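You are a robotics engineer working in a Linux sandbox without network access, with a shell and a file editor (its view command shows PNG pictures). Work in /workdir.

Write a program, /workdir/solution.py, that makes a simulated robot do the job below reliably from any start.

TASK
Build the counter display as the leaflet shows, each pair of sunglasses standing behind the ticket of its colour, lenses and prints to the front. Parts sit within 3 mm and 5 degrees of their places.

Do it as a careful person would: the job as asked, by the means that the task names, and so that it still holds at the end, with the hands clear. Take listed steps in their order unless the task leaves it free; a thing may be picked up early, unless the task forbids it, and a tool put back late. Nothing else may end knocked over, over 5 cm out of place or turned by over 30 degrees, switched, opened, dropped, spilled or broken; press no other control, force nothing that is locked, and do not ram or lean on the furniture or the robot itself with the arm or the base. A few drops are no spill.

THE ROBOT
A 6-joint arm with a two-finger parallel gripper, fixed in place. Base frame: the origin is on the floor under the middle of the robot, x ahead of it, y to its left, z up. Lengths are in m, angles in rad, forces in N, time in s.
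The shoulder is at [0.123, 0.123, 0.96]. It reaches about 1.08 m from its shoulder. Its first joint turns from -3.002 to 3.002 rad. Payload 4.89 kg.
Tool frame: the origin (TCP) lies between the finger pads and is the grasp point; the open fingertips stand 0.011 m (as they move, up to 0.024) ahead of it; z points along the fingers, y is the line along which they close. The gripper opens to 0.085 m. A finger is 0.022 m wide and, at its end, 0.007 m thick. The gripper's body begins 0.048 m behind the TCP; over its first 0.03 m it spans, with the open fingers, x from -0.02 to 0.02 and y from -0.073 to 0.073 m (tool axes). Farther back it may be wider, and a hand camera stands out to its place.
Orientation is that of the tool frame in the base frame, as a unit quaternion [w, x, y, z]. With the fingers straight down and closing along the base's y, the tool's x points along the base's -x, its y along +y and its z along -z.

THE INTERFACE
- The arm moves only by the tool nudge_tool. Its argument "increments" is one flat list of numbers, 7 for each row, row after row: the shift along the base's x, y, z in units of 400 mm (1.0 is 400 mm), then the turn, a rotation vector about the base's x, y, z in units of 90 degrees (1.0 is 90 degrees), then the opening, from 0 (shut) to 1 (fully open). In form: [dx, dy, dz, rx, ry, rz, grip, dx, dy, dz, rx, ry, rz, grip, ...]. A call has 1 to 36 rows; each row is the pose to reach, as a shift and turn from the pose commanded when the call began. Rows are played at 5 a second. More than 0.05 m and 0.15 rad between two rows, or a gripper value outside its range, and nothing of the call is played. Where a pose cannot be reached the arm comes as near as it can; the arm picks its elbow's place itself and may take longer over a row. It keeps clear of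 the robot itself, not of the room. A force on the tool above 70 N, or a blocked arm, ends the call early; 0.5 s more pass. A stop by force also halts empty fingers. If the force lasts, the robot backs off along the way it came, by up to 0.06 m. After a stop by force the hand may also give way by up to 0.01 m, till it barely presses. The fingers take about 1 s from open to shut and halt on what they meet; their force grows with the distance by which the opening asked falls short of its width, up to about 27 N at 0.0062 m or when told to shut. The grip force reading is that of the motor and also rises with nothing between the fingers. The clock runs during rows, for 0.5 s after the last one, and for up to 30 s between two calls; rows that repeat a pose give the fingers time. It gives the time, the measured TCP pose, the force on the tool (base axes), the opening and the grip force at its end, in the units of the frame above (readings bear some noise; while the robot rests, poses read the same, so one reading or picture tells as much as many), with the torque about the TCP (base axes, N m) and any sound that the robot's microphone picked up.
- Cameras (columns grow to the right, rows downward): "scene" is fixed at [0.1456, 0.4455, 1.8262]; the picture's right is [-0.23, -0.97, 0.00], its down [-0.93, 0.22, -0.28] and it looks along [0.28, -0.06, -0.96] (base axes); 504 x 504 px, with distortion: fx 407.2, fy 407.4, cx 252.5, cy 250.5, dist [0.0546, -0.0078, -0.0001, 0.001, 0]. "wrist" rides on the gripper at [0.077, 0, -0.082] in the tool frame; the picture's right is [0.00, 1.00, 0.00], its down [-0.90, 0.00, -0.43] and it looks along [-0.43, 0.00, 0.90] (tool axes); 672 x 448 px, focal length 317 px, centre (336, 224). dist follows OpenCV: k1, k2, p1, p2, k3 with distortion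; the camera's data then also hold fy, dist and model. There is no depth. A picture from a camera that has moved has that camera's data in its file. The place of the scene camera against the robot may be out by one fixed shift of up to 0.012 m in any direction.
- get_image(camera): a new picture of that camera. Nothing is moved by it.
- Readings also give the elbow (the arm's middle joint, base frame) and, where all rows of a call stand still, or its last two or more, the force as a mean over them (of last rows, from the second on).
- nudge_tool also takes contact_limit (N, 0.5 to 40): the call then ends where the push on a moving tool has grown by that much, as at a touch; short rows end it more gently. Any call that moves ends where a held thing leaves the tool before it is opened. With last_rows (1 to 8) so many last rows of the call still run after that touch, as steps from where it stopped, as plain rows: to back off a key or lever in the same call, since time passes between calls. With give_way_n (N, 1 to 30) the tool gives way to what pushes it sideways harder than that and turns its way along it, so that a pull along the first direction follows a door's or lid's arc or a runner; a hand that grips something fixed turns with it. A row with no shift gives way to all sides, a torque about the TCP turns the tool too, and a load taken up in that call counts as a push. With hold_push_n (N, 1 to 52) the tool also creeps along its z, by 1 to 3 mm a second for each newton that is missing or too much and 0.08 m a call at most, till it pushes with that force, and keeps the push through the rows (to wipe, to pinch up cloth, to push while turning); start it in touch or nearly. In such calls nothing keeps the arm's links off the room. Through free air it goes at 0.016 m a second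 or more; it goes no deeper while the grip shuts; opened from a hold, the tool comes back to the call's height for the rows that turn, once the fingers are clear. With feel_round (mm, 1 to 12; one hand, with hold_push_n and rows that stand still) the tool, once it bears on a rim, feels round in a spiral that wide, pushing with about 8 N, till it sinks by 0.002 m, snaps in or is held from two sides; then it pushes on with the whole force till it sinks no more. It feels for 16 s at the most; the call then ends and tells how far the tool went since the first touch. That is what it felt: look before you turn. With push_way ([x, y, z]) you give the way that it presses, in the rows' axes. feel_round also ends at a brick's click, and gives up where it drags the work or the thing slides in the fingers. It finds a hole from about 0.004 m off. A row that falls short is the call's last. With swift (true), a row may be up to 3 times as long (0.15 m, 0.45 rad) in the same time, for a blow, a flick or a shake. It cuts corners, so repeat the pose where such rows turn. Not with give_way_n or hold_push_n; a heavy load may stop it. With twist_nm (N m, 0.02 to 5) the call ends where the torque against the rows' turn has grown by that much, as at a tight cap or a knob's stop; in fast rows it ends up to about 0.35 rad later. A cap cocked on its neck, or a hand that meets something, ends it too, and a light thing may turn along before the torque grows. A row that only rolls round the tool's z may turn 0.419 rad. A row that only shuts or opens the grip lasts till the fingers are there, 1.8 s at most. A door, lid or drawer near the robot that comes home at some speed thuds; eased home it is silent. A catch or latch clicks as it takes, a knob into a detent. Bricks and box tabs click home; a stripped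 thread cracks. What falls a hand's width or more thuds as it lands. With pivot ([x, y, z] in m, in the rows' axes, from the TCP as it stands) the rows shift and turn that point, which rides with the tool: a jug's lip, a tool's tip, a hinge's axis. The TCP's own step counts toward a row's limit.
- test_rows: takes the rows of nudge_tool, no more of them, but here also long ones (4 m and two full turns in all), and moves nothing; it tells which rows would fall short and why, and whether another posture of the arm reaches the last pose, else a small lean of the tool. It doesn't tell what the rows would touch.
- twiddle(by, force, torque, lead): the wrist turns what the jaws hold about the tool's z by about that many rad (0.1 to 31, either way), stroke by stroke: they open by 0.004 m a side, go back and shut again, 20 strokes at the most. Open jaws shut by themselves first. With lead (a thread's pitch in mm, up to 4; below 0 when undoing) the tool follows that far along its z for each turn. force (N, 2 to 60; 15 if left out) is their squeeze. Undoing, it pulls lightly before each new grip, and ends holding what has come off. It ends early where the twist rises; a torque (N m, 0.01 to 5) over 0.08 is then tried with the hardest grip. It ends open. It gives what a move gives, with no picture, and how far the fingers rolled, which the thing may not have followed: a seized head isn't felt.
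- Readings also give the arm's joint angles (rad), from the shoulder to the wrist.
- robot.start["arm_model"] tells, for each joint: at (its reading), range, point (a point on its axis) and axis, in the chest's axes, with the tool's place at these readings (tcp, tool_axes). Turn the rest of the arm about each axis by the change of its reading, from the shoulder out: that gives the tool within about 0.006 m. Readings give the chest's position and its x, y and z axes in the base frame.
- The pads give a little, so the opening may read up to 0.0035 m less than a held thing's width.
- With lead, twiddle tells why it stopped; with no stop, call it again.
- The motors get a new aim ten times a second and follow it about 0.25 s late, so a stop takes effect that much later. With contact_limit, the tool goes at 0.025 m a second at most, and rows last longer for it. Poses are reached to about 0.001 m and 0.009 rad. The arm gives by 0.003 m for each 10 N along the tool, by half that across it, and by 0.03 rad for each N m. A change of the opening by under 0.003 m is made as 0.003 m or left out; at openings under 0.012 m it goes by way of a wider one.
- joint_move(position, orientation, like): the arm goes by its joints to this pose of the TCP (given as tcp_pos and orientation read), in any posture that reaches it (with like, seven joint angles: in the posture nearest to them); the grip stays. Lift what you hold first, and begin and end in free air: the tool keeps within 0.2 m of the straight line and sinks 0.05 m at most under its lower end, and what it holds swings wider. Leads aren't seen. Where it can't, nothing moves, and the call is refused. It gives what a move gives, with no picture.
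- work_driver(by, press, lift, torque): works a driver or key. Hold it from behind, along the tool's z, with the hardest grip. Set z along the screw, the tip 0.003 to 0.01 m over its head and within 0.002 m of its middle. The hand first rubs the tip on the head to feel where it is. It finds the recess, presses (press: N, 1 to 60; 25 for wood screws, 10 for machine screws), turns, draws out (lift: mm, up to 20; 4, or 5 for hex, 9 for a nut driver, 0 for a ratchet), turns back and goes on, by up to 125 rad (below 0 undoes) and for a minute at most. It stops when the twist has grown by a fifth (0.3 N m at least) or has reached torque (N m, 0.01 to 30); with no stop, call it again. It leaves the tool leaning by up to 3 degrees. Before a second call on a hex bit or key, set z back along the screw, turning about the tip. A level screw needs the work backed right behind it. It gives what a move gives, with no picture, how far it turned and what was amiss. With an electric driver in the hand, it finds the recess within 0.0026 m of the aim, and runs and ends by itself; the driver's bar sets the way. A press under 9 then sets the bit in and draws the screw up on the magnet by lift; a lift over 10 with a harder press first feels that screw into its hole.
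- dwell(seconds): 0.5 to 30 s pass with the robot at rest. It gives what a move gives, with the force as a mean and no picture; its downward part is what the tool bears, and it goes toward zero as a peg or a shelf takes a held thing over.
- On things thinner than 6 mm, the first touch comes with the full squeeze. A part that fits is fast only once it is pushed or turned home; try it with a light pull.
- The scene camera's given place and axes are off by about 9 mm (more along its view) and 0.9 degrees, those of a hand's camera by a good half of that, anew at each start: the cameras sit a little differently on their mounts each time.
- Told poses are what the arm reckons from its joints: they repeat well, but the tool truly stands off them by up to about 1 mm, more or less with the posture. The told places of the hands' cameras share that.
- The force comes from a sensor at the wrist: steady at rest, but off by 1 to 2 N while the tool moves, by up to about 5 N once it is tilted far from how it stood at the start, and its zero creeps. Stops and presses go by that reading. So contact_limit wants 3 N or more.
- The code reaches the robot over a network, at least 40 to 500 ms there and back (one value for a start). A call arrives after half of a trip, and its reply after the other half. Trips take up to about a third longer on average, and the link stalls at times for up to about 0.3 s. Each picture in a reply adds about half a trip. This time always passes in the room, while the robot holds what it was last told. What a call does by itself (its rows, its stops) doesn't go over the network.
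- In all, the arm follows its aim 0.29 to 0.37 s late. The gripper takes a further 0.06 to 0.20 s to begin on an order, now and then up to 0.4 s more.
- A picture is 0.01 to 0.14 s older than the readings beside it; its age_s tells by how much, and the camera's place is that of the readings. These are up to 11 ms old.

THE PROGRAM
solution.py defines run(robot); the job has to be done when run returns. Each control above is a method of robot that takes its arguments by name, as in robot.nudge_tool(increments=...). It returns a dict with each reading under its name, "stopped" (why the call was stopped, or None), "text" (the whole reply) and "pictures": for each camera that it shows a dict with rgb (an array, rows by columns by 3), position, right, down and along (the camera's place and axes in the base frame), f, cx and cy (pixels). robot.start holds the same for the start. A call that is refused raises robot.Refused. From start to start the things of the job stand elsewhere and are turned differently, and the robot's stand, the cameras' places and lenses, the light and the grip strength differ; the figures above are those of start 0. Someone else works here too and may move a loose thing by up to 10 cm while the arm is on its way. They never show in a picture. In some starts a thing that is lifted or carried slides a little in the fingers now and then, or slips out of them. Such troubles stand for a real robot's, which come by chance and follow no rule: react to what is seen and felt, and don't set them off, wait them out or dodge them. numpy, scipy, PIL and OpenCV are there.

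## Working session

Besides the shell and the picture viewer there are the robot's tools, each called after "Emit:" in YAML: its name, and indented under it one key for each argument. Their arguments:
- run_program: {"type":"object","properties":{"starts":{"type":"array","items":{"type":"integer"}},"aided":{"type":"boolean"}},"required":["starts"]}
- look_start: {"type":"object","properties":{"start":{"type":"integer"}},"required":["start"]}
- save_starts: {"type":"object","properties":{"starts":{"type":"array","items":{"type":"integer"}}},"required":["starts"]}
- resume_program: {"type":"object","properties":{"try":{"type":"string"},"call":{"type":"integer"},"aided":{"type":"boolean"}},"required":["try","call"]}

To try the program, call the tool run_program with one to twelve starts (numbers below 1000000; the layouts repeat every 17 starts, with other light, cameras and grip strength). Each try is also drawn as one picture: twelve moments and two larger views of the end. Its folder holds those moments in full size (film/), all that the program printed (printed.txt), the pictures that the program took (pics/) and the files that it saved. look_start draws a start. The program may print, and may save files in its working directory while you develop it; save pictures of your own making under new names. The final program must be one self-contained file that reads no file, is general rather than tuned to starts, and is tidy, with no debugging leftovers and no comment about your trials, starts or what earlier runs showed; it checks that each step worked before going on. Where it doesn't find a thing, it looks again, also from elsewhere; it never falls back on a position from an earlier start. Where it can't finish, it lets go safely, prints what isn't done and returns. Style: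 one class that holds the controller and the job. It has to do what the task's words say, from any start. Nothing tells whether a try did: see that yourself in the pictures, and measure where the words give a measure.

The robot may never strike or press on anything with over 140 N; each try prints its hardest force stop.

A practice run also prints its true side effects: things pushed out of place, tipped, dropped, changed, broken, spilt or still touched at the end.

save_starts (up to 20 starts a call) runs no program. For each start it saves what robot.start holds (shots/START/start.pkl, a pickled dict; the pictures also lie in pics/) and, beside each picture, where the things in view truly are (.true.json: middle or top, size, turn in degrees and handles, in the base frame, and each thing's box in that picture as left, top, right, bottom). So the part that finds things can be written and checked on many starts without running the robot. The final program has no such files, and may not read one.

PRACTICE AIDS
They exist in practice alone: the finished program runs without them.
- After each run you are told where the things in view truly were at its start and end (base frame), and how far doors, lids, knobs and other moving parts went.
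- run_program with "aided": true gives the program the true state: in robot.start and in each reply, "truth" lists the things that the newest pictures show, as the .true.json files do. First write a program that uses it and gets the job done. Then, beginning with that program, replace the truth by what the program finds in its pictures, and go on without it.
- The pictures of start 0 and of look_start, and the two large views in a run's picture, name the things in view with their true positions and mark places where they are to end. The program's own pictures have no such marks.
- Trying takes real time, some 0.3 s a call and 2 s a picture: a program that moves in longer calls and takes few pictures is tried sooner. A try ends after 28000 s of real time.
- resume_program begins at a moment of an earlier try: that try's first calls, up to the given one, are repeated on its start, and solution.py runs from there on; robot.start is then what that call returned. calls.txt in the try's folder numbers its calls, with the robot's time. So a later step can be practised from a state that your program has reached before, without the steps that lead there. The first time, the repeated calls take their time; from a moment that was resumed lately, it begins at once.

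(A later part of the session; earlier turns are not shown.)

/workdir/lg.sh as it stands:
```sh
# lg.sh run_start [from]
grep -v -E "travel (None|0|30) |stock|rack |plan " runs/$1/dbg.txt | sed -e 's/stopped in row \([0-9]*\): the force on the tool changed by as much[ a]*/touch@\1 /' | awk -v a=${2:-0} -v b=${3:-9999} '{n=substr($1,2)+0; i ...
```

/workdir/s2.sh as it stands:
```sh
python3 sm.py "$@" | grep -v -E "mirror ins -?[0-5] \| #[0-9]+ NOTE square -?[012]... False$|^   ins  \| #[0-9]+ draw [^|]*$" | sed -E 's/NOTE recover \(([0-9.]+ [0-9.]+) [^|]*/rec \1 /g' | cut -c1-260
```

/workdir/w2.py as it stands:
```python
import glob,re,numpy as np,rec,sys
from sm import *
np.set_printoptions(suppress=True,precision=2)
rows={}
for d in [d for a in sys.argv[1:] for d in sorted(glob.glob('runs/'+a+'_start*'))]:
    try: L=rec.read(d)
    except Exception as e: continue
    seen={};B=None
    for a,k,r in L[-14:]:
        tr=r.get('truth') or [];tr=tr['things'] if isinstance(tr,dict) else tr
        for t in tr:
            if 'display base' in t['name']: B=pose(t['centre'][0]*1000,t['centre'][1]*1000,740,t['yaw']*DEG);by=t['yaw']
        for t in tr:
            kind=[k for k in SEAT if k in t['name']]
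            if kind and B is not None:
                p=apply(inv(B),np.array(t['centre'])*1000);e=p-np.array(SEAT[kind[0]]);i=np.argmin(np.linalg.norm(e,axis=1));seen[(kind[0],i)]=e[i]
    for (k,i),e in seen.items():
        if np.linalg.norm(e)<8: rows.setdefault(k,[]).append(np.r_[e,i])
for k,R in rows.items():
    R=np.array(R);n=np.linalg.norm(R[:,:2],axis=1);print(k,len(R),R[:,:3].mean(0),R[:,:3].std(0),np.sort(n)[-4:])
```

Emit:
run_program:
  starts: [135,138,139,140,141,142,143,144,145,146]
  aided: true

```text
start 135: the program ran to its end; ended at 1322 s after 619 calls; force stops 0; side effects: none; picture: runs/060_start135/film.png
truly, at the start (base frame, m): display base middle [0.599, 0.517, 0.751], turned -43.0 degrees; short post middle [0.571, 0.264, 0.763], turned 147.0 degrees; display cradle middle [0.177, 0.605, 0.751], turned -56.0 degrees; blue ticket middle [0.446, 0.334, 0.757], turned -42.0 degrees; blue sunglasses middle [0.782, 0.287, 0.764], turned -32.0 degrees; short post middle [0.96, 0.367, 0.763], turned 149.0 degrees; display cradle middle [0.284, 0.625, 0.751], turned -39.0 degrees; yellow ticket middle [0.401, 0.374, 0.757], turned -42.0 degrees; yellow sunglasses middle [0.879, 0.436, 0.764], turned -51.0 degrees; tall post middle [0.894, 0.21, 0.794], turned -42.0 degrees; display cradle middle [0.341, 0.713, 0.751], turned -37.0 degrees; pink ticket middle [0.357, 0.414, 0.757], turned -42.0 degrees; pink sunglasses middle [0.614, 0.149, 0.764], turned -52.0 degrees; tall post middle [0.927, 0.247, 0.794], turned -42.0 degrees; display cradle middle [0.458, 0.778, 0.751], turned 124.0 degrees; green ticket middle [0.491, 0.294, 0.757], turned -42.0 degrees
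truly, at the end (base frame, m): display base middle [0.599, 0.517, 0.751], turned -43.0 degrees; display cradle middle [0.668, 0.466, 0.843], turned -43.0 degrees; blue ticket middle [0.482, 0.515, 0.809], turned -43.0 degrees; blue sunglasses middle [0.498, 0.534, 0.822], turned -45.0 degrees; display cradle middle [0.619, 0.414, 0.793], turned -43.0 degrees; yellow ticket middle [0.606, 0.4, 0.809], turned -43.0 degrees; yellow sunglasses middle [0.622, 0.418, 0.822], turned -44.0 degrees; tall post middle [0.548, 0.586, 0.794], turned -43.0 degrees; display cradle middle [0.495, 0.53, 0.793], turned -43.0 degrees; pink ticket middle [0.53, 0.568, 0.859], turned -43.0 degrees; pink sunglasses middle [0.548, 0.587, 0.872], turned -45.0 degrees; tall post middle [0.672, 0.471, 0.794], turned 47.0 degrees; display cradle middle [0.544, 0.582, 0.843], turned -44.0 degrees; green ticket middle [0.655, 0.452, 0.859], turned -43.0 degrees; green sunglasses middle [0.672, 0.47, 0.872], turned -43.0 degrees; grooved upright middle [0.595, 0.622, 0.829], turned -43.0 degrees

start 138: the program ran to its end; ended at 1133 s after 570 calls; force stops 0; side effects: none; picture: runs/060_start138/film.png
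truly, at the start (base frame, m): display base middle [0.572, 0.646, 0.751], turned -40.0 degrees; short post middle [0.87, 0.246, 0.763], turned -169.0 degrees; display cradle middle [0.149, 0.735, 0.751], turned -44.0 degrees; blue ticket middle [0.395, 0.455, 0.757], turned -38.0 degrees; blue sunglasses middle [0.737, 0.419, 0.764], turned -48.0 degrees; short post middle [0.823, 0.164, 0.763], turned -64.0 degrees; display cradle middle [0.259, 0.738, 0.751], turned -38.0 degrees; yellow ticket middle [0.348, 0.492, 0.757], turned -38.0 degrees; yellow sunglasses middle [0.824, 0.504, 0.764], turned -51.0 degrees; tall post middle [0.768, 0.272, 0.794], turned -44.0 degrees; display cradle middle [0.33, 0.826, 0.751], turned -63.0 degrees; pink ticket middle [0.3, 0.528, 0.757], turned -38.0 degrees; pink sunglasses middle [0.577, 0.272, 0.764], turned -75.0 degrees; tall post middle [0.803, 0.308, 0.794], turned -44.0 degrees; display cradle middle [0.428, 0.945, 0.751], turned 35.0 degrees; green ticket middle [0.443, 0.419, 0.757], turned -38.0 degrees
truly, at the end (base frame, m): display base middle [0.544, 0.612, 0.751], turned -40.0 degrees; display cradle middle [0.57, 0.51, 0.793], turned -39.0 degrees; blue ticket middle [0.427, 0.604, 0.809], turned -39.0 degrees; blue sunglasses middle [0.442, 0.624, 0.822], turned -40.0 degrees; display cradle middle [0.616, 0.565, 0.843], turned -40.0 degrees; yellow ticket middle [0.558, 0.495, 0.809], turned -39.0 degrees; yellow sunglasses middle [0.574, 0.516, 0.822], turned -42.0 degrees; tall post middle [0.489, 0.678, 0.794], turned -40.0 degrees; display cradle middle [0.44, 0.619, 0.793], turned -40.0 degrees; pink ticket middle [0.473, 0.659, 0.859], turned -40.0 degrees; pink sunglasses middle [0.489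, 0.68, 0.872], turned -42.0 degrees; tall post middle [0.62, 0.57, 0.794], turned -130.0 degrees; display cradle middle [0.486, 0.674, 0.843], turned -40.0 degrees; green ticket middle [0.604, 0.55, 0.859], turned -40.0 degrees; green sunglasses middle [0.62, 0.57, 0.872], turned -40.0 degrees; grooved upright middle [0.534, 0.717, 0.829], turned 140.0 degrees

start 139: the program ran to its end; ended at 1220 s after 571 calls; force stops 0; side effects: none; picture: runs/060_start139/film.png
truly, at the start (base frame, m): display base middle [0.568, 0.59, 0.751], turned -46.0 degrees; short post middle [0.546, 0.404, 0.763], turned -129.0 degrees; display cradle middle [0.217, 0.665, 0.751], turned -38.0 degrees; blue ticket middle [0.41, 0.414, 0.757], turned -44.0 degrees; blue sunglasses middle [0.769, 0.342, 0.764], turned -50.0 degrees; short post middle [0.962, 0.45, 0.763], turned 154.0 degrees; display cradle middle [0.282, 0.722, 0.751], turned -50.0 degrees; yellow ticket middle [0.367, 0.455, 0.757], turned -44.0 degrees; yellow sunglasses middle [0.816, 0.422, 0.764], turned -48.0 degrees; tall post middle [0.784, 0.189, 0.794], turned -44.0 degrees; display cradle middle [0.341, 0.785, 0.751], turned -43.0 degrees; pink ticket middle [0.323, 0.497, 0.757], turned -44.0 degrees; pink sunglasses middle [0.627, 0.241, 0.764], turned -8.0 degrees; tall post middle [0.819, 0.225, 0.794], turned -44.0 degrees; display cradle middle [0.455, 0.868, 0.751], turned -147.0 degrees; green ticket middle [0.454, 0.373, 0.757], turned -44.0 degrees
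truly, at the end (base frame, m): display base middle [0.568, 0.59, 0.751], turned -46.0 degrees; display cradle middle [0.583, 0.486, 0.793], turned -45.0 degrees; blue ticket middle [0.45, 0.593, 0.809], turned -45.0 degrees; blue sunglasses middle [0.468, 0.612, 0.822], turned -47.0 degrees; display cradle middle [0.464, 0.607, 0.793], turned -45.0 degrees; yellow ticket middle [0.569, 0.472, 0.809], turned -45.0 degrees; yellow sunglasses middle [0.588, 0.491, 0.822], turned -47.0 degrees; tall post middle [0.52, 0.662, 0.794], turned -46.0 degrees; display cradle middle [0.516, 0.658, 0.843], turned -46.0 degrees; pink ticket middle [0.502, 0.644, 0.859], turned -46.0 degrees; pink sunglasses middle [0.519, 0.66, 0.872], turned -46.0 degrees; tall post middle [0.639, 0.54, 0.794], turned 44.0 degrees; display cradle middle [0.635, 0.536, 0.843], turned -46.0 degrees; green ticket middle [0.621, 0.522, 0.859], turned -45.0 degrees; green sunglasses middle [0.639, 0.539, 0.872], turned -46.0 degrees; grooved upright middle [0.568, 0.695, 0.829], turned 134.0 degrees

start 140: the program ran to its end; ended at 1167 s after 590 calls; force stops 0; side effects: none; picture: runs/060_start140/film.png
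truly, at the start (base frame, m): display base middle [0.668, 0.539, 0.751], turned -47.0 degrees; short post middle [0.665, 0.276, 0.763], turned -137.0 degrees; display cradle middle [0.26, 0.683, 0.751], turned 141.0 degrees; blue ticket middle [0.508, 0.39, 0.757], turned -38.0 degrees; blue sunglasses middle [0.835, 0.301, 0.764], turned -45.0 degrees; short post middle [0.898, 0.465, 0.763], turned -3.0 degrees; display cradle middle [0.358, 0.555, 0.751], turned 60.0 degrees; yellow ticket middle [0.461, 0.428, 0.757], turned -38.0 degrees; yellow sunglasses middle [0.868, 0.343, 0.764], turned -47.0 degrees; tall post middle [0.926, 0.152, 0.794], turned -30.0 degrees; display cradle middle [0.392, 0.712, 0.751], turned -44.0 degrees; pink ticket middle [0.414, 0.465, 0.757], turned -38.0 degrees; pink sunglasses middle [0.633, 0.232, 0.764], turned -42.0 degrees; tall post middle [0.951, 0.195, 0.794], turned -30.0 degrees; display cradle middle [0.472, 0.815, 0.751], turned 30.0 degrees; green ticket middle [0.555, 0.353, 0.757], turned -38.0 degrees
truly, at the end (base frame, m): display base middle [0.645, 0.517, 0.751], turned -47.0 degrees; display cradle middle [0.542, 0.537, 0.793], turned -47.0 degrees; blue ticket middle [0.528, 0.524, 0.809], turned -47.0 degrees; blue sunglasses middle [0.546, 0.542, 0.822], turned -48.0 degrees; display cradle middle [0.659, 0.414, 0.793], turned -47.0 degrees; yellow ticket middle [0.645, 0.4, 0.809], turned -47.0 degrees; yellow sunglasses middle [0.662, 0.418, 0.822], turned -49.0 degrees; tall post middle [0.599, 0.591, 0.794], turned -47.0 degrees; display cradle middle [0.711, 0.463, 0.843], turned -47.0 degrees; pink ticket middle [0.58, 0.573, 0.859], turned -47.0 degrees; pink sunglasses middle [0.599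, 0.59, 0.872], turned -49.0 degrees; tall post middle [0.715, 0.467, 0.794], turned 43.0 degrees; display cradle middle [0.594, 0.587, 0.843], turned -47.0 degrees; green ticket middle [0.696, 0.45, 0.859], turned -47.0 degrees; green sunglasses middle [0.715, 0.467, 0.872], turned -46.0 degrees; grooved upright middle [0.648, 0.623, 0.829], turned -46.0 degrees

start 141: the program ran to its end; ended at 1230 s after 588 calls; force stops 0; side effects: none; picture: runs/060_start141/film.png
truly, at the start (base frame, m): display base middle [0.797, 0.038, 0.751], turned -90.0 degrees; short post middle [0.679, -0.248, 0.763], turned -113.0 degrees; display cradle middle [0.572, 0.382, 0.751], turned 93.0 degrees; blue ticket middle [0.558, 0.064, 0.757], turned -84.0 degrees; blue sunglasses middle [0.746, -0.235, 0.764], turned -90.0 degrees; short post middle [0.841, -0.206, 0.763], turned 98.0 degrees; display cradle middle [0.674, 0.336, 0.751], turned -90.0 degrees; yellow ticket middle [0.551, 0.124, 0.757], turned -84.0 degrees; yellow sunglasses middle [0.926, -0.234, 0.764], turned -123.0 degrees; tall post middle [0.706, -0.405, 0.794], turned -83.0 degrees; display cradle middle [0.766, 0.375, 0.751], turned -83.0 degrees; pink ticket middle [0.545, 0.183, 0.757], turned -84.0 degrees; pink sunglasses middle [0.579, -0.161, 0.764], turned -90.0 degrees; tall post middle [0.756, -0.399, 0.794], turned -83.0 degrees; display cradle middle [0.926, 0.374, 0.751], turned -167.0 degrees; green ticket middle [0.564, 0.004, 0.757], turned -84.0 degrees
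truly, at the end (base frame, m): display base middle [0.797, 0.038, 0.751], turned -90.0 degrees; display cradle middle [0.733, -0.047, 0.793], turned -90.0 degrees; blue ticket middle [0.717, 0.124, 0.809], turned -91.0 degrees; blue sunglasses middle [0.742, 0.124, 0.822], turned -92.0 degrees; display cradle middle [0.736, 0.123, 0.793], turned -91.0 degrees; yellow ticket middle [0.714, -0.047, 0.808], turned -90.0 degrees; yellow sunglasses middle [0.739, -0.048, 0.822], turned -90.0 degrees; tall post middle [0.813, 0.122, 0.794], turned -91.0 degrees; display cradle middle [0.807, 0.123, 0.843], turned -90.0 degrees; pink ticket middle [0.788, 0.123, 0.859], turned -91.0 degrees; pink sunglasses middle [0.813, 0.121, 0.872], turned -92.0 degrees; tall post middle [0.812, -0.047, 0.794], turned 0.0 degrees; display cradle middle [0.807, -0.047, 0.843], turned -91.0 degrees; green ticket middle [0.788, -0.047, 0.859], turned -90.0 degrees; green sunglasses middle [0.811, -0.048, 0.872], turned -90.0 degrees; grooved upright middle [0.872, 0.112, 0.829], turned 90.0 degrees

start 142: the program ran to its end; ended at 1356 s after 583 calls; force stops 0; side effects: none; picture: runs/060_start142/film.png
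truly, at the start (base frame, m): display base middle [0.561, 0.522, 0.751], turned -45.0 degrees; short post middle [0.647, 0.299, 0.763], turned -81.0 degrees; display cradle middle [0.217, 0.601, 0.751], turned 127.0 degrees; blue ticket middle [0.462, 0.322, 0.757], turned -50.0 degrees; blue sunglasses middle [0.779, 0.276, 0.764], turned -53.0 degrees; short post middle [0.683, 0.12, 0.763], turned -121.0 degrees; display cradle middle [0.282, 0.663, 0.751], turned -44.0 degrees; yellow ticket middle [0.424, 0.368, 0.757], turned -50.0 degrees; yellow sunglasses middle [0.828, 0.355, 0.764], turned -51.0 degrees; tall post middle [0.835, 0.144, 0.794], turned -40.0 degrees; display cradle middle [0.36, 0.717, 0.751], turned -51.0 degrees; pink ticket middle [0.386, 0.414, 0.757], turned -50.0 degrees; pink sunglasses middle [0.608, 0.189, 0.764], turned 98.0 degrees; tall post middle [0.867, 0.182, 0.794], turned -40.0 degrees; display cradle middle [0.556, 0.862, 0.751], turned -162.0 degrees; green ticket middle [0.501, 0.276, 0.757], turned -50.0 degrees
truly, at the end (base frame, m): display base middle [0.561, 0.522, 0.751], turned -45.0 degrees; display cradle middle [0.509, 0.589, 0.843], turned -45.0 degrees; blue ticket middle [0.444, 0.524, 0.809], turned -45.0 degrees; blue sunglasses middle [0.462, 0.542, 0.822], turned -46.0 degrees; display cradle middle [0.578, 0.419, 0.793], turned -45.0 degrees; yellow ticket middle [0.565, 0.404, 0.809], turned -45.0 degrees; yellow sunglasses middle [0.582, 0.422, 0.822], turned -45.0 degrees; tall post middle [0.513, 0.593, 0.794], turned -45.0 degrees; display cradle middle [0.458, 0.538, 0.793], turned -45.0 degrees; pink ticket middle [0.495, 0.575, 0.859], turned -45.0 degrees; pink sunglasses middle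 [0.513, 0.592, 0.872], turned -45.0 degrees; tall post middle [0.633, 0.473, 0.794], turned 45.0 degrees; display cradle middle [0.629, 0.468, 0.843], turned -45.0 degrees; green ticket middle [0.615, 0.454, 0.859], turned -45.0 degrees; green sunglasses middle [0.631, 0.471, 0.872], turned -45.0 degrees; grooved upright middle [0.56, 0.627, 0.829], turned 135.0 degrees

start 143: the program ran to its end; ended at 1179 s after 570 calls; force stops 0; side effects: none; picture: runs/060_start143/film.png
truly, at the start (base frame, m): display base middle [0.565, 0.52, 0.751], turned -44.0 degrees; short post middle [0.708, 0.115, 0.763], turned -164.0 degrees; display cradle middle [0.203, 0.599, 0.751], turned -41.0 degrees; blue ticket middle [0.444, 0.348, 0.757], turned -39.0 degrees; blue sunglasses middle [0.765, 0.285, 0.764], turned 142.0 degrees; short post middle [0.656, 0.119, 0.763], turned -134.0 degrees; display cradle middle [0.259, 0.663, 0.751], turned -45.0 degrees; yellow ticket middle [0.397, 0.386, 0.757], turned -39.0 degrees; yellow sunglasses middle [0.872, 0.356, 0.764], turned -71.0 degrees; tall post middle [0.862, 0.13, 0.794], turned -50.0 degrees; display cradle middle [0.343, 0.715, 0.751], turned -53.0 degrees; pink ticket middle [0.35, 0.423, 0.757], turned -39.0 degrees; pink sunglasses middle [0.582, 0.2, 0.764], turned -33.0 degrees; tall post middle [0.9, 0.162, 0.794], turned -50.0 degrees; display cradle middle [0.437, 0.878, 0.751], turned -118.0 degrees; green ticket middle [0.491, 0.311, 0.757], turned -39.0 degrees
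truly, at the end (base frame, m): display base middle [0.565, 0.52, 0.751], turned -44.0 degrees; display cradle middle [0.584, 0.417, 0.793], turned -44.0 degrees; blue ticket middle [0.448, 0.519, 0.809], turned -43.0 degrees; blue sunglasses middle [0.465, 0.539, 0.822], turned -44.0 degrees; display cradle middle [0.51, 0.586, 0.843], turned -44.0 degrees; yellow ticket middle [0.57, 0.403, 0.809], turned -44.0 degrees; yellow sunglasses middle [0.588, 0.421, 0.822], turned -45.0 degrees; tall post middle [0.515, 0.59, 0.794], turned -44.0 degrees; display cradle middle [0.462, 0.533, 0.793], turned -43.0 degrees; pink ticket middle [0.497, 0.572, 0.859], turned -44.0 degrees; pink sunglasses middle [0.515, 0.589, 0.872], turned -45.0 degrees; tall post middle [0.638, 0.473, 0.794], turned 47.0 degrees; display cradle middle [0.634, 0.469, 0.843], turned -43.0 degrees; green ticket middle [0.621, 0.454, 0.859], turned -43.0 degrees; green sunglasses middle [0.639, 0.472, 0.872], turned -43.0 degrees; grooved upright middle [0.562, 0.625, 0.829], turned -44.0 degrees

start 144: the program ran to its end; ended at 1323 s after 577 calls; force stops 0; side effects: none; picture: runs/060_start144/film.png
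truly, at the start (base frame, m): display base middle [0.503, 0.61, 0.751], turned -39.0 degrees; short post middle [0.642, 0.199, 0.763], turned -84.0 degrees; display cradle middle [0.158, 0.661, 0.751], turned -49.0 degrees; blue ticket middle [0.373, 0.398, 0.757], turned -47.0 degrees; blue sunglasses middle [0.707, 0.374, 0.764], turned -48.0 degrees; short post middle [0.508, 0.401, 0.763], turned -69.0 degrees; display cradle middle [0.211, 0.731, 0.751], turned -49.0 degrees; yellow ticket middle [0.332, 0.442, 0.757], turned -47.0 degrees; yellow sunglasses middle [0.823, 0.453, 0.764], turned -40.0 degrees; tall post middle [0.843, 0.233, 0.794], turned -40.0 degrees; display cradle middle [0.281, 0.806, 0.751], turned -44.0 degrees; pink ticket middle [0.291, 0.486, 0.757], turned -47.0 degrees; pink sunglasses middle [0.559, 0.267, 0.764], turned 160.0 degrees; tall post middle [0.876, 0.271, 0.794], turned -40.0 degrees; display cradle middle [0.392, 0.893, 0.751], turned 74.0 degrees; green ticket middle [0.413, 0.353, 0.757], turned -47.0 degrees
truly, at the end (base frame, m): display base middle [0.503, 0.61, 0.751], turned -39.0 degrees; display cradle middle [0.576, 0.564, 0.843], turned -39.0 degrees; blue ticket middle [0.385, 0.602, 0.809], turned -39.0 degrees; blue sunglasses middle [0.402, 0.622, 0.822], turned -41.0 degrees; display cradle middle [0.398, 0.617, 0.793], turned -39.0 degrees; yellow ticket middle [0.517, 0.494, 0.809], turned -39.0 degrees; yellow sunglasses middle [0.535, 0.514, 0.822], turned -41.0 degrees; tall post middle [0.447, 0.676, 0.794], turned -39.0 degrees; display cradle middle [0.53, 0.509, 0.793], turned -39.0 degrees; pink ticket middle [0.432, 0.657, 0.859], turned -40.0 degrees; pink sunglasses middle [0.447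, 0.677, 0.872], turned -41.0 degrees; tall post middle [0.579, 0.568, 0.794], turned 51.0 degrees; display cradle middle [0.444, 0.672, 0.843], turned -39.0 degrees; green ticket middle [0.563, 0.548, 0.859], turned -39.0 degrees; green sunglasses middle [0.579, 0.568, 0.872], turned -39.0 degrees; grooved upright middle [0.492, 0.715, 0.829], turned -39.0 degrees

start 145: the program ran to its end; ended at 1449 s after 722 calls; force stops 0; side effects: none; picture: runs/060_start145/film.png
truly, at the start (base frame, m): display base middle [0.552, 0.587, 0.751], turned -48.0 degrees; short post middle [0.942, 0.313, 0.763], turned -117.0 degrees; display cradle middle [0.202, 0.607, 0.751], turned 132.0 degrees; blue ticket middle [0.392, 0.375, 0.757], turned -45.0 degrees; blue sunglasses middle [0.688, 0.342, 0.764], turned -58.0 degrees; short post middle [0.994, 0.278, 0.763], turned -79.0 degrees; display cradle middle [0.233, 0.697, 0.751], turned -40.0 degrees; yellow ticket middle [0.349, 0.417, 0.757], turned -45.0 degrees; yellow sunglasses middle [0.806, 0.418, 0.764], turned -73.0 degrees; tall post middle [0.781, 0.18, 0.794], turned -45.0 degrees; display cradle middle [0.306, 0.742, 0.751], turned -48.0 degrees; pink ticket middle [0.307, 0.459, 0.757], turned -45.0 degrees; pink sunglasses middle [0.589, 0.217, 0.764], turned 159.0 degrees; tall post middle [0.817, 0.216, 0.794], turned -45.0 degrees; display cradle middle [0.384, 0.823, 0.751], turned 100.0 degrees; green ticket middle [0.435, 0.333, 0.757], turned -45.0 degrees
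truly, at the end (base frame, m): display base middle [0.552, 0.587, 0.751], turned -48.0 degrees; display cradle middle [0.504, 0.657, 0.843], turned -48.0 degrees; blue ticket middle [0.433, 0.596, 0.808], turned -49.0 degrees; blue sunglasses middle [0.451, 0.612, 0.822], turned -50.0 degrees; display cradle middle [0.448, 0.609, 0.793], turned -49.0 degrees; yellow ticket middle [0.548, 0.469, 0.809], turned -48.0 degrees; yellow sunglasses middle [0.568, 0.486, 0.822], turned -50.0 degrees; tall post middle [0.508, 0.661, 0.794], turned -48.0 degrees; display cradle middle [0.617, 0.53, 0.843], turned -49.0 degrees; pink ticket middle [0.489, 0.644, 0.859], turned -49.0 degrees; pink sunglasses middle [0.509, 0.66, 0.872], turned -49.0 degrees; tall post middle [0.621, 0.534, 0.794], turned 42.0 degrees; display cradle middle [0.563, 0.482, 0.793], turned -48.0 degrees; green ticket middle [0.602, 0.518, 0.859], turned -49.0 degrees; green sunglasses middle [0.622, 0.534, 0.872], turned -49.0 degrees; grooved upright middle [0.558, 0.692, 0.829], turned 132.0 degrees

start 146: the program ran to its end; ended at 1225 s after 555 calls; force stops 0; side effects: none; picture: runs/060_start146/film.png
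truly, at the start (base frame, m): display base middle [0.542, 0.598, 0.751], turned -39.0 degrees; short post middle [0.818, 0.159, 0.763], turned -46.0 degrees; display cradle middle [0.109, 0.665, 0.751], turned -51.0 degrees; blue ticket middle [0.327, 0.468, 0.757], turned -46.0 degrees; blue sunglasses middle [0.719, 0.357, 0.764], turned -36.0 degrees; short post middle [0.88, 0.328, 0.763], turned 59.0 degrees; display cradle middle [0.201, 0.724, 0.751], turned -50.0 degrees; yellow ticket middle [0.285, 0.511, 0.757], turned -46.0 degrees; yellow sunglasses middle [0.808, 0.476, 0.764], turned -68.0 degrees; tall post middle [0.716, 0.184, 0.794], turned -43.0 degrees; display cradle middle [0.319, 0.786, 0.751], turned -64.0 degrees; pink ticket middle [0.243, 0.554, 0.757], turned -46.0 degrees; pink sunglasses middle [0.539, 0.255, 0.764], turned 124.0 degrees; tall post middle [0.751, 0.221, 0.794], turned -43.0 degrees; display cradle middle [0.385, 0.886, 0.751], turned 134.0 degrees; green ticket middle [0.369, 0.425, 0.757], turned -46.0 degrees
truly, at the end (base frame, m): display base middle [0.542, 0.598, 0.751], turned -39.0 degrees; display cradle middle [0.569, 0.496, 0.793], turned -39.0 degrees; blue ticket middle [0.425, 0.589, 0.809], turned -40.0 degrees; blue sunglasses middle [0.441, 0.609, 0.822], turned -39.0 degrees; display cradle middle [0.615, 0.552, 0.843], turned -39.0 degrees; yellow ticket middle [0.557, 0.481, 0.809], turned -39.0 degrees; yellow sunglasses middle [0.573, 0.501, 0.822], turned -40.0 degrees; tall post middle [0.487, 0.664, 0.794], turned -39.0 degrees; display cradle middle [0.438, 0.605, 0.793], turned -39.0 degrees; pink ticket middle [0.471, 0.645, 0.859], turned -39.0 degrees; pink sunglasses middle [0.486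, 0.664, 0.872], turned -40.0 degrees; tall post middle [0.618, 0.556, 0.794], turned -129.0 degrees; display cradle middle [0.484, 0.66, 0.843], turned -39.0 degrees; green ticket middle [0.603, 0.537, 0.859], turned -39.0 degrees; green sunglasses middle [0.619, 0.556, 0.872], turned -39.0 degrees; grooved upright middle [0.531, 0.703, 0.829], turned 141.0 degrees
```

```bash
cd /workdir; sh s2.sh 060 | sed -E 's/#[0-9]+ NOTE inward[^|]*\|?//g' | grep -v -E "ins -?[0-9]* \| *$" | head -70; python3 w2.py 060; grep -h "NOTE inward\|no inward" runs/060_start14[0-1]/dbg.txt | head -30; grep -c "no inward" runs/060*/dbg.txt
```

```text
== 060_start135 
  #164 tall post ins 3 | #174 slid x-0.2 z11.4 r0 g0.73
  #261 cradle ins  | #272 SETBACK the cradle left the fingers
  #272 cradle ins 0 | #279 rec 0.84 0.67 
  #323 cradle ins  |  #335 SETBACK the cradle left the fingers
  #335 cradle ins 0 | #342 rec 0.72 0.65 
  #392 ticket yellow ins  | #403 SETBACK the ticket left the fingers
  #403 ticket yellow ins 6 | #410 rec 0.84 0.56 | 
  #523 sunglasses yellow ins 2 | #537 slid x2.9 z0.1 r-0 g0.74
  #575 sunglasses green ins 2 | #607 draw [2.40 2.55 0.00] 5.00
  truth n=15 bad=0 
== 060_start138 
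  #43 upright ins 0 | #45 moved? sunglasses pink 0.33 648 0.44 1.98
  #512 sunglasses pink ins 2 | #519 rec 0.68 0.52 | 
  truth n=15 bad=0 
== 060_start139 
  #497 sunglasses pink ins  | #501 SETBACK the sunglasses is no longer where it was
  #501 sunglasses pink ins 1 | #508 rec 0.58 0.50 | #514 rec 0.70 0.54 | 
  truth n=15 bad=1 pink sunglasses [ 1. -3.  0.] yaw0 tilt0
== 060_start140 
  #120 header ins  | #126 SETBACK the header is no longer where it was
  #126 header ins -2 | #128 moved? header None 0.20 356 0.75 30.2
  #511 sunglasses pink ins 2 |  #537 placed sunglasses 1182 (0.75 0.45 [3.15 -0.12 -0.15] [-0.50 0.00 -0.29]) (0.75 0.45 [3.17 -0.02 -0.05] [-0.02 0.05 -0.26]) | #537 SETBACK the sunglasses does not sit right
  truth n=15 bad=0 
== 060_start141 
  #84 mirror ins 7 | #99 NOTE square 0.59 False
  #169 tall post ins  | #178 SETBACK the tall post left the fingers
  #178 tall post ins 0 | #185 rec 0.93 0.69 
  #328 cradle ins -0 | #340 slid x0.1 z-0.1 r7 g0.68
  #544 sunglasses green ins 3 | #576 draw [3.50 -0.03 0.00] 5.00
  truth n=15 bad=0 
== 060_start142 
  #268 cradle ins  | #272 SETBACK the cradle is no longer where it was
  #272 cradle ins 1 | #274 moved? cradle None 0.03 848 0.81 71.5
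  #538 sunglasses green ins 2 | #568 NOTE final ticket yellow [85.0 -81.5] | #568 draw [2.47 2.48 0.00] 5.00
  truth n=15 bad=0 
== 060_start143 
  #85 mirror ins -0 | #100 NOTE square 6.79 False | #107 NOTE square 0.05 False
  truth n=15 bad=0 
== 060_start144 
  #522 sunglasses green ins 2 | #547 placed sunglasses 1092 (0.76 0.51 [0.90 2.42 -0.07] [-0.75 0.11 0.57]) (0.76 0.50 [0.92 2.45 0.05] [-0.66 0.14 0.57]) | #547 SETBACK the sunglasses does not sit right
  truth n=15 bad=0 
== 060_start145 
  #115 header ins  | #121 SETBACK the header is no longer where it was
  #121 header ins 9 9 9 9 9 9 9 9 7 | #123 moved? header None 0.00 356 0.71 66.2 | #258 SETBACK the header did not go into its seat
  #263 header ins -0 | #265 moved? header None 0.55 356 0.78 7.71
  #509 ticket yellow ins 6 | #511 moved? ticket rack None 0.69 240 0.79 5.82 |  #535 placed ticket 283 (0.59 0.41 [1.43 -0.29 -0.25] [0.32 0.22 -0.14]) (0.95 0.55 [4.09 -0.33 3.64] [0.39 -12.7 -0.28]) | #535 SETBACK the 
  #556 ticket pink ins 6 |  #571 slid x-1.6 z-0.2 r-1 g0.96
  truth n=15 bad=1 blue sunglasses [-1. -2.  0.] yaw-2 tilt2
== 060_start146 
  truth n=15 bad=0 
short post 20 [0.17 0.08 0.  ] [0.35 0.63 0.  ] [1.05 1.07 1.07 1.41]
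cradle 40 [0.23 0.41 0.  ] [0.59 0.79 0.  ] [1.91 2.   2.   2.  ]
ticket 40 [ 0.22  0.3  -0.05] [0.73 0.73 0.22] [1.64 1.8  1.8  1.96]
sunglasses 30 [0.06 0.14 0.3 ] [0.87 1.09 0.  ] [2.17 2.24 2.6  2.69]
tall post 20 [0.29 0.06 0.  ] [0.43 0.63 0.  ] [0.99 1.   1.   1.3 ]
#286 NOTE inward 100.4 [0.00 24.6 15.0]
#360 NOTE inward 88.9 [0.00 36.1 0.00]
#386 NOTE inward 82.6 [0.00 42.4 0.00]
#415 NOTE inward 75.2 [0.00 49.8 0.00]
#445 NOTE inward 95.7 [0.00 29.3 0.00]
#521 NOTE inward 66.7 [0.00 58.3 0.00]
#287 NOTE inward 76.6 [0.00 48.4 0.00]
#365 NOTE inward 61.9 [0.00 63.1 0.00]
#391 NOTE inward 55.6 [0.00 69.4 0.00]
#420 NOTE inward 48.9 [0.00 76.1 0.00]
#447 NOTE inward 69.3 [0.00 55.7 0.00]
#527 NOTE inward 83.7 [0.00 41.3 45.0]
runs/060_start135/dbg.txt:0
runs/060_start138/dbg.txt:0
runs/060_start139/dbg.txt:0
runs/060_start140/dbg.txt:0
runs/060_start141/dbg.txt:0
runs/060_start142/dbg.txt:0
runs/060_start143/dbg.txt:0
runs/060_start144/dbg.txt:0
runs/060_start145/dbg.txt:0
runs/060_start146/dbg.txt:0
```

```bash
cd /workdir && for r in 04 052 053 054 055 056 059 060; do echo $r $(ls -d runs/${r}*_start*/dbg.txt 2>/dev/null | wc -l) $(grep -l -E "draw \[[23]\.[0-9]+ -?[0-9.]+ 0.00\]" runs/${r}*_start*/dbg.txt 2>/dev/null | wc -l); done; sh lg.sh 060_start145 115 135 | cut -c1-200; sh lg.sh 060_start145 258 285 | cut -c1-200
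```

```text
04 26 2
052 6 0
053 1 0
054 1 0
055 1 0
056 12 1
059 10 0
060 10 3
#115 base 0.86 684 [-0.76 0.35 0.36] -0.07
#115 placed mirror 491 (0.75 0.58 [-1.20 0.33 0.61] [0.14 -0.81 -0.20]) (0.75 0.58 [-1.20 0.33 0.61] [0.14 -0.81 -0.20])
#115 ===== header None [0.00 74.0 162.0]
#119 lettering header None 88.4 21.0 True
#119 grasp 5.30 [0.00 0.00 39.0] 0.00 48.0
#121 pregrasp 0.00 209 [-0.60 -1.58 0.00] [0.00 0.00 1.16]
#121 SETBACK the header is no longer where it was
#121 ===== header None [0.00 74.0 162.0]
#123 moved? header None 0.00 356 0.71 66.2
#125 lettering header None 90.1 21.0 True
#125 grasp 9.04 [0.00 0.00 39.0] 0.00 40.0
#127 pregrasp 0.90 211 [-0.02 -0.35 -0.36] [-0.00 -0.00 0.10]
#130 gripped 26.1 26.0 [0.30 0.20 0.80] [-0.28 -0.18 -0.58]
#131 anchor 1.00 134 [-0.04 -0.01 0.01] 0.08
#133 held header  (0.69 1.00 [-0.00 -0.00 -0.00] 0.07) 
#135 held header  (0.50 0.96 [-0.00 -0.05 -0.02] 0.08) 
#258 held header J (0.67 0.99 [0.00 0.01 0.11] 0.06) 
#258 SETBACK the header did not go into its seat
#260 held header  (0.71 1.00 [-0.00 -0.09 -0.74] 0.30) 
#261   move touch@20 [0.29 0.30 5.88] gap 26.1 F [0.60 0.40 -0.30] ()
#261 rested [0.60 0.40 -0.30] [0.14 0.49 -0.12]
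#263 ===== header None [0.00 74.0 162.0]
#265 moved? header None 0.55 356 0.78 7.71
#267 lettering header None 88.6 21.0 True
#267 grasp 9.30 [0.00 0.00 39.0] 0.00 40.0
#269 pregrasp 0.80 211 [-0.33 -0.04 0.01] [-0.00 -0.00 -0.02]
#272 gripped 26.1 26.0 [0.70 0.50 -0.10] [-0.23 0.16 0.44]
#273 anchor 0.98 131 [-0.02 0.09 -0.01] -0.03
#275 held header  (0.63 0.99 [0.00 0.04 0.36] 0.06) 
#277 held header  (0.71 1.00 [0.00 0.09 0.69] 0.02) 
#279 held header  (0.66 1.00 [0.00 0.10 0.75] 0.01) 
#279 base 0.80 199 [0.46 -0.06 -0.24] -0.05
#279 carrier upright 0.90 29 [-0.81 0.45 0.09] [0.03 -0.03 0.05]
#279 carrier upright 0.68 221 [0.10 0.15 0.63] [0.12 -0.02 0.05]
#281 align [0.23 0.17 0.24]
#282   move touch@19 [0.23 0.47 5.54] gap 26.1 F [0.60 0.70 0.40] ()
#282 insert (0 0) -0.46 [0.60 0.70 0.40] [-0.20 0.48 -0.46]
```

```bash
cd /workdir && for s in 135 141 142; do echo == $s; grep -E "=====|placed cradle|carrier cradle|draw|insert" runs/060_start$s/dbg.txt | awk '/===== ticket/{f=1} f' | sed -E 's/\) \(.*$/)/' | cut -c1-130 | tail -42 | awk '{print}' | grep -v "^#[0-9]* travel" | cut -c1-110 | tail -34; done 2>&1 | head -110
```

```text
== 135
#466 ===== ticket green [85.0 -9.50 107.0]
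#483 carrier cradle 0.78 585 [0.80 -0.11 0.26] [0.07 0.01 -0.20]
#487 insert (0 0) 6.01 [-0.10 -0.50 1.00] [-0.09 0.04 6.01]
#494 placed cradle 1328 (0.83 0.69 [1.03 -0.08 -0.45] [0.80 0.16 0.01])
#500 placed cradle 1993 (0.85 0.67 [0.82 0.26 0.13] [0.90 0.23 -0.00])
#500 placed cradle 2181 (0.84 0.68 [-0.02 0.36 0.39] [1.15 0.08 -0.07])
#500 placed cradle 2362 (0.80 0.61 [-0.13 -0.14 0.17] [0.53 0.14 -0.25])
#500 placed cradle 1866 (0.77 0.65 [-0.25 0.27 0.06] [0.92 -0.04 0.05])
#500 ===== sunglasses blue [-85.0 -56.7 58.0]
#514 carrier cradle 0.88 269 [1.04 0.43 -0.10] [0.98 0.13 -0.16]
#517 insert (0 0) 2.14 [-0.20 -1.60 0.40] [0.02 -0.21 2.14]
#523 placed cradle 875 (0.82 0.63 [1.25 0.49 -0.63] [1.20 0.20 -0.04])
#523 ===== sunglasses yellow [85.0 -56.7 58.0]
#539 carrier cradle 1.00 205 [-0.45 0.47 0.27] [1.28 0.09 -0.05]
#545 insert (0 0) 2.09 [0.30 -0.90 0.60] [-0.19 -0.39 2.09]
#551 placed cradle 778 (0.86 0.64 [-0.15 -1.35 -0.09] [2.77 0.17 -0.06])
#551 ===== sunglasses pink [-85.0 15.3 108.0]
#566 carrier cradle 0.84 315 [0.20 0.74 0.27] [0.19 0.04 -0.17]
#569 insert (0 0) 2.12 [0.00 -1.70 -0.10] [0.44 0.08 2.12]
#575 placed cradle 844 (0.75 0.63 [0.15 0.82 -0.68] [0.96 0.13 -0.42])
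#575 ===== sunglasses green [85.0 15.3 108.0]
#590 carrier cradle 0.80 263 [0.39 0.68 0.24] [0.56 0.04 -0.08]
#595 insert (0 0) 2.06 [-0.30 0.30 -0.30] [-0.35 0.31 2.06]
#601 placed cradle 918 (0.89 0.66 [0.43 0.34 0.10] [0.61 0.00 -0.14])
#607 placed cradle 1437 (0.83 0.70 [0.90 0.31 -0.24] [1.11 0.21 -0.01])
#607 placed cradle 1675 (0.79 0.69 [0.03 -1.22 -0.24] [3.13 0.14 -0.02])
#607 placed cradle 1773 (0.78 0.65 [-0.14 -0.10 -0.12] [0.71 0.21 -0.15])
#607 placed cradle 1476 (0.78 0.69 [-0.09 0.47 0.00] [1.07 -0.08 0.05])
#607 draw [2.40 2.55 0.00] 5.00
#611 drawn [-0.60 -1.70 0.50] [0.65 0.13 -0.14]
#619 placed cradle 1456 (0.83 0.70 [0.86 0.15 0.20] [1.00 0.23 -0.04])
#619 placed cradle 1454 (0.85 0.70 [-0.11 1.02 -0.04] [0.26 -0.04 0.07])
#619 placed cradle 1766 (0.79 0.65 [-0.16 -0.30 0.38] [0.58 0.23 -0.18])
#619 placed cradle 1522 (0.70 0.69 [-0.17 0.54 0.29] [0.91 -0.11 0.02])
== 141
#435 ===== ticket green [85.0 -9.50 107.0]
#452 carrier cradle 0.88 621 [-0.47 1.25 0.04] [-0.41 0.09 -0.13]
#455 insert (0 0) 6.42 [-0.70 -0.90 1.10] [0.32 -0.03 6.42]
#462 placed cradle 1329 (0.92 0.72 [0.01 1.13 0.53] [-0.15 0.11 -0.16])
#468 placed cradle 2037 (0.92 0.69 [0.07 0.58 0.44] [-0.03 0.05 0.05])
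#468 placed cradle 2192 (0.91 0.71 [-0.10 0.20 0.54] [0.01 -0.02 0.23])
#468 placed cradle 2384 (0.86 0.64 [0.14 -0.09 0.25] [-0.09 0.13 0.12])
#468 placed cradle 2042 (0.87 0.69 [-0.14 0.91 0.28] [-0.12 -0.10 -0.09])
#468 ===== sunglasses blue [-85.0 -56.7 58.0]
#482 carrier cradle 1.00 199 [-0.07 0.77 0.21] [-0.04 0.04 0.04]
#487 insert (0 0) 1.71 [0.00 -1.10 0.80] [0.26 -0.31 1.71]
#493 placed cradle 744 (0.77 0.70 [-1.16 0.39 0.07] [1.18 0.04 0.02])
#493 ===== sunglasses yellow [85.0 -56.7 58.0]
#507 carrier cradle 0.74 239 [-1.36 0.86 0.28] [0.27 0.07 0.04]
#511 insert (0 0) 1.81 [-1.70 0.20 0.10] [0.20 0.02 1.81]
#517 placed cradle 872 (0.80 0.67 [-1.95 -0.77 0.14] [1.44 -0.16 0.13])
#517 ===== sunglasses pink [-85.0 15.3 108.0]
#532 carrier cradle 0.60 284 [-0.46 -0.02 -0.09] [0.18 0.11 0.12]
#538 insert (0 0) 2.22 [0.10 -1.50 0.50] [0.31 -0.18 2.22]
#544 placed cradle 924 (0.88 0.66 [-0.26 0.41 0.50] [0.39 0.08 0.04])
#544 ===== sunglasses green [85.0 15.3 108.0]
#558 carrier cradle 0.80 256 [-0.97 1.24 0.32] [-0.19 -0.13 -0.16]
#564 insert (0 0) 2.61 [-1.50 0.50 0.40] [-0.17 -0.59 2.71]
#570 placed cradle 919 (0.90 0.69 [-0.13 1.28 0.19] [0.26 -0.07 -0.16])
#576 placed cradle 1527 (0.88 0.72 [0.32 0.10 0.56] [1.82 -0.03 0.02])
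#576 placed cradle 1639 (0.82 0.71 [0.03 -0.78 0.58] [1.50 -0.03 0.29])
#576 placed cradle 1765 (0.85 0.65 [0.45 -0.18 0.42] [0.41 0.07 0.09])
#576 placed cradle 1495 (0.84 0.71 [0.10 0.94 0.50] [0.37 -0.11 -0.05])
#576 draw [3.50 -0.03 0.00] 5.00
#580 drawn [-1.10 -0.50 0.20] [1.99 -0.04 -0.28]
#588 placed cradle 1518 (0.88 0.72 [0.17 0.65 0.47] [0.23 -0.02 -0.13])
#588 placed cradle 1652 (0.86 0.71 [-0.03 -0.78 0.54] [1.58 0.02 0.33])
#588 placed cradle 1740 (0.85 0.66 [0.38 -0.02 0.36] [0.49 0.10 0.09])
#588 placed cradle 1496 (0.86 0.71 [-0.00 1.03 0.48] [0.62 -0.14 -0.05])
== 142
#449 insert (0 0) 6.16 [0.20 -0.70 -0.20] [0.08 0.47 6.15]
#456 placed cradle 1349 (0.91 0.72 [0.47 0.66 -0.31] [-0.26 0.07 0.05])
#462 placed cradle 2034 (0.89 0.70 [0.07 0.78 0.29] [-0.19 -0.10 -0.03])
#462 placed cradle 2167 (0.89 0.70 [-0.67 0.40 0.49] [0.14 -0.04 0.32])
#462 placed cradle 2326 (0.91 0.65 [0.47 0.64 0.13] [0.01 0.01 0.00])
#462 placed cradle 2050 (0.86 0.69 [0.01 0.09 0.26] [-0.16 -0.05 0.18])
#462 ===== sunglasses blue [-85.0 -56.7 58.0]
#476 carrier cradle 0.90 184 [0.19 0.94 -0.27] [0.08 -0.06 0.00]
#480 insert (0 0) 2.34 [0.80 -0.90 -1.40] [0.45 0.05 2.48]
#486 placed cradle 765 (0.91 0.69 [-0.42 1.08 -0.02] [0.50 -0.07 -0.17])
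#486 ===== sunglasses yellow [85.0 -56.7 58.0]
#500 carrier cradle 0.98 129 [-1.15 0.35 0.10] [0.36 -0.02 0.29]
#504 insert (0 0) 1.42 [1.00 -0.90 -1.40] [-0.07 -0.23 1.39]
#510 placed cradle 770 (0.91 0.71 [-0.35 -1.56 0.20] [2.07 0.06 0.12])
#510 ===== sunglasses pink [-85.0 15.3 108.0]
#526 carrier cradle 0.87 332 [-0.05 1.01 0.21] [-0.28 -0.12 -0.02]
#532 insert (0 0) 1.49 [1.20 -1.30 -1.60] [-0.06 0.24 1.49]
#538 placed cradle 930 (0.90 0.64 [0.17 1.23 -0.26] [0.35 -0.04 -0.08])
#538 ===== sunglasses green [85.0 15.3 108.0]
#552 carrier cradle 0.90 279 [0.05 0.43 0.06] [-0.39 -0.04 -0.12]
#556 insert (0 0) 1.94 [-0.30 1.00 -0.50] [-0.06 -0.56 1.94]
#562 placed cradle 945 (0.89 0.69 [0.43 0.24 -0.21] [0.54 0.11 -0.08])
#568 placed cradle 1461 (0.87 0.73 [0.12 1.17 -0.05] [0.60 -0.01 -0.08])
#568 placed cradle 1686 (0.86 0.71 [-0.40 -1.23 0.06] [3.05 -0.04 0.07])
#568 placed cradle 1714 (0.90 0.69 [0.54 1.00 -0.26] [0.44 0.08 -0.05])
#568 placed cradle 1509 (0.87 0.71 [0.15 0.12 -0.26] [0.93 0.03 0.31])
#568 draw [2.47 2.48 0.00] 5.00
#572 drawn [-0.10 -0.70 -0.60] [0.16 -0.11 -0.17]
#574 ===== ticket yellow [85.0 -81.5 57.0]
#577 placed cradle 902 (0.89 0.73 [-0.21 0.98 -0.03] [0.46 0.06 0.22])
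#583 placed cradle 1472 (0.87 0.73 [0.02 1.04 0.07] [0.39 -0.01 -0.05])
#583 placed cradle 1557 (0.88 0.73 [-0.39 1.01 0.15] [0.47 0.05 0.30])
#583 placed cradle 1705 (0.86 0.67 [0.39 0.96 0.03] [0.40 0.09 -0.06])
#583 placed cradle 1502 (0.83 0.72 [0.08 0.16 0.08] [1.01 -0.02 0.14])
```

```bash
cd /workdir && sed -n 199,252p part3.py; sed -n 474,512p part2.py; ls runs/060_start145/ | tr '\n' ' '; ls runs/060_start145/pics | sed -n 1,400p | grep png | tr '\n' ' ' | cut -c1-1500
```

```text
    # ------------------------------------------------------------ keeping track

    def shift(self, thing, T):
        """Notes a thing's new pose; what stands on it goes along."""
        change = T @ inv(thing.T)
        for other in self.things:
            if other is thing or other.on is thing:
                other.T = change @ other.T

    def on_table(self, T):
        return pose(*T[:2, 3], self.table, yaw_of(T))

    def locate(self, thing, views, sought=True):
        """Finds a thing that stands on the table again, also if it was moved; tells whether it is in sight.

        One that was moved along its length still fits half well at its old place, so the one that is sought has to fit closely.
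        Sunglasses that were moved may have toppled, and need a closer look.
        """
        form, others = thing.form, self.around(thing)
        seen = self.refine(form, self.on_table(thing.T), views, thing.colour, others, 4.0)
        there = self.convincing(form, seen)
        if not there or sought and seen.good < 0.72 or apart(seen.T, thing.T) > 10:
            beside = [t for t in others if t.on is not thing]
            for match in self.find(form, views, thing.T, np.add(form.bar[0], (260, 260)), 1, thing.colour, beside):
                if not there or match.good > seen.good + 0.05 and apart(match.T, seen.T) > 4:
                    DBG("moved?", form.name, thing.colour, seen.good, seen.count, match.good, apart(match.T, thing.T))
                    self.shift(thing, match.T @ pose(yaw=np.pi * (not form.sided and match.T[:2, 0] @ thing.T[:2, 0] < 0)))
                    thing.astray = form is GLASSES
                    return True
        if there and (sought or apart(seen.T, thing.T) > 4):
            self.shift(thing, seen.T)
        return there

    def sight(self, part):
        """Looks at a part and its neighbours, until the part is found."""
        carrier = part.on or part
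        for distance, swing, pitch in ((230, 0, 5), (340, 0, 5), (330, -50, 15), (330, 50, -10)):
            top = apply(part.T, (0, 0, 0.7 * part.form.size[2]))
            view = self.look(top, distance, self.bearing(part.T) + swing * DEG, pitch * DEG)
            found = self.locate(carrier, [view])
            for other in self.things:
                if not (other.on or other.astray or other is carrier) and self.project(view, other.T, other.form.P)[1].mean() > 0.8:
                    self.locate(other, [view], sought=False)
            if found and part.on:
                seen = self.fit_seated(part, [view])
                found = self.convincing(part.form, seen) or part.form is MIRROR
                part.T = seen.T if found else part.T
            if found:
                return
        part.astray = True
        raise Setback(f"the {part.form.name} was not found")

    def slot_places(self, part, seat, views):
        """Fits of a part in or over its seat and its rack's slot, where they are near."""
    def refine(self, form, T, views, colour=None, others=(), span=8.0):
        """Fits a thing that rests near T, whichever way round it is turned."""
        about = middle(form, T)
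        flips = [T, about @ pose(yaw=np.pi) @ inv(about) @ T] if form.sided or not stands(T) else [T]
        if form is GLASSES:
            flips = [U for U, cover in (self.fit_colour(colour, U, views, span) for U in flips) if cover > 0.25]
            if not flips:
                return Record(T=T, good=0.0, count=0)
            span = 4.0
        radius = extent(form, inv(about) @ T)[1, 0]
        spans, steps = (span, span, 0, 0, 0, min(span / radius, np.pi / 4)), (2, 2, 1, 1, 1, min(2 / radius, 0.15))
        found = [self.search(form, U, views, spans, steps, others, middle(form, U))[0] for U in flips]
        return max((self.fit(form, U, views, (3, 3, 0.5, 0.002, 0.002, 3 / radius), others, middle(form, U)) for U in found),
                   key=lambda seen: seen.good)

    def find(self, form, views, frame, size, count, colour=None, others=()):
        """Up to so many things of one form that stand on the table within a rectangle, the surest first.

        What stands far to the side counts less, as it may belong to the next workplace.
        """
        found = []
        for T, score in self.bars(form, views, [self.tone(v, colour or form.tone) for v in views], frame, size, count + 8):
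            if score > 0.15 and len(found) < count + 2 and not any(overlap(form, T, other) for other in others):
                seen = self.refine(form, T, self.best_views(views, form, T), colour, others)
                if self.convincing(form, seen):
                    remote = ramp(abs((inv(frame) @ T)[0, 3]), 520, 620)
                    worth = seen.good * score * seen.count / (seen.count + 300) * (1 - remote / 2)
                    found.append(thing_at(form, seen.T, colour, good=seen.good, worth=worth))
        kept = []
        for thing in sorted(found, key=lambda thing: -thing.worth):
            if not any(overlap(form, thing.T, other) for other in kept):
                kept.append(thing)
        return kept[:count]

    @staticmethod
    def convincing(form, seen):
        return seen.count >= 20 and seen.good > (0.38 if form is GLASSES else 0.45)

    def lettered(self, thing, view):
calls.txt dbg.txt film film.png fits.pkl log.pkl pics printed.txt solution.py state.pkl state115.pkl state121.pkl state263.pkl state287.pkl state310.pkl state33.pkl state333.pkl state359.pkl state383.pkl state405.pkl state428.pkl state455.pkl state480.pkl state509.pkl state535.pkl state556.pkl state58.pkl state586.pkl state613.pkl state619.pkl state642.pkl state665.pkl state693.pkl state716.pkl state82.pkl 000_scene.png 000_wrist.png 004_wrist.png 006_wrist.png 009_wrist.png 011_wrist.png 014_wrist.png 016_wrist.png 019_wrist.png 021_wrist.png 023_wrist.png 026_wrist.png 028_wrist.png 030_wrist.png 033_wrist.png 035_wrist.png 038_wrist.png 040_wrist.png 043_wrist.png 046_wrist.png 051_wrist.png 053_wrist.png 056_wrist.png 058_wrist.png 069_wrist.png 072_wrist.png 074_wrist.png 077_wrist.png 082_wrist.png 084_wrist.png 087_wrist.png 089_wrist.png 099_wrist.png 101_wrist.png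 103_wrist.png 106_wrist.png 110_wrist.png 113_wrist.png 116_wrist.png 121_wrist.png 123_wrist.png 137_wrist.png 140_wrist.png 142_wrist.png 144_wrist.png 146_wrist.png 149_wrist.png 151_wrist.png 153_wrist.png 158_wrist.png 160_wrist.png 162_wrist.png 164_wrist.png 173_wrist.png 175_wrist.png 177_wrist.png 180_wrist.png 187_wrist.png 194_wrist.png 203_wrist.png 212_wrist.png 222_wrist.png 224_wrist.png 226_wrist.png 229_wrist.png 236_wrist.png 243_wrist.png 251_wrist.png 261_wrist.png 269_wrist.png 271_wrist.png 273_wrist.png 275_wrist.png 283_wrist.png 293_wrist.png 295_wrist.png 297_wrist.png 303_wrist.png 305_wrist.png 307_wrist.png 311_wrist.png 314_wrist.png 316_wrist.png 318_wrist.png 324_wrist.png 326_wrist.png 328_wrist.png 331_wrist.png 335_wrist.png 337_wrist.png 339_wrist.png 341_wrist.png 349_wrist.png 351_wrist.png 353_wrist.png 355_wrist.png 359_wrist.png 361_wrist.png 363_wrist.png 366_wrist.png 373_wrist.png 375_wrist.png 377_wrist.png 379_wrist.png 383_wrist.png 386_wrist.png 388_wrist.png 39
```

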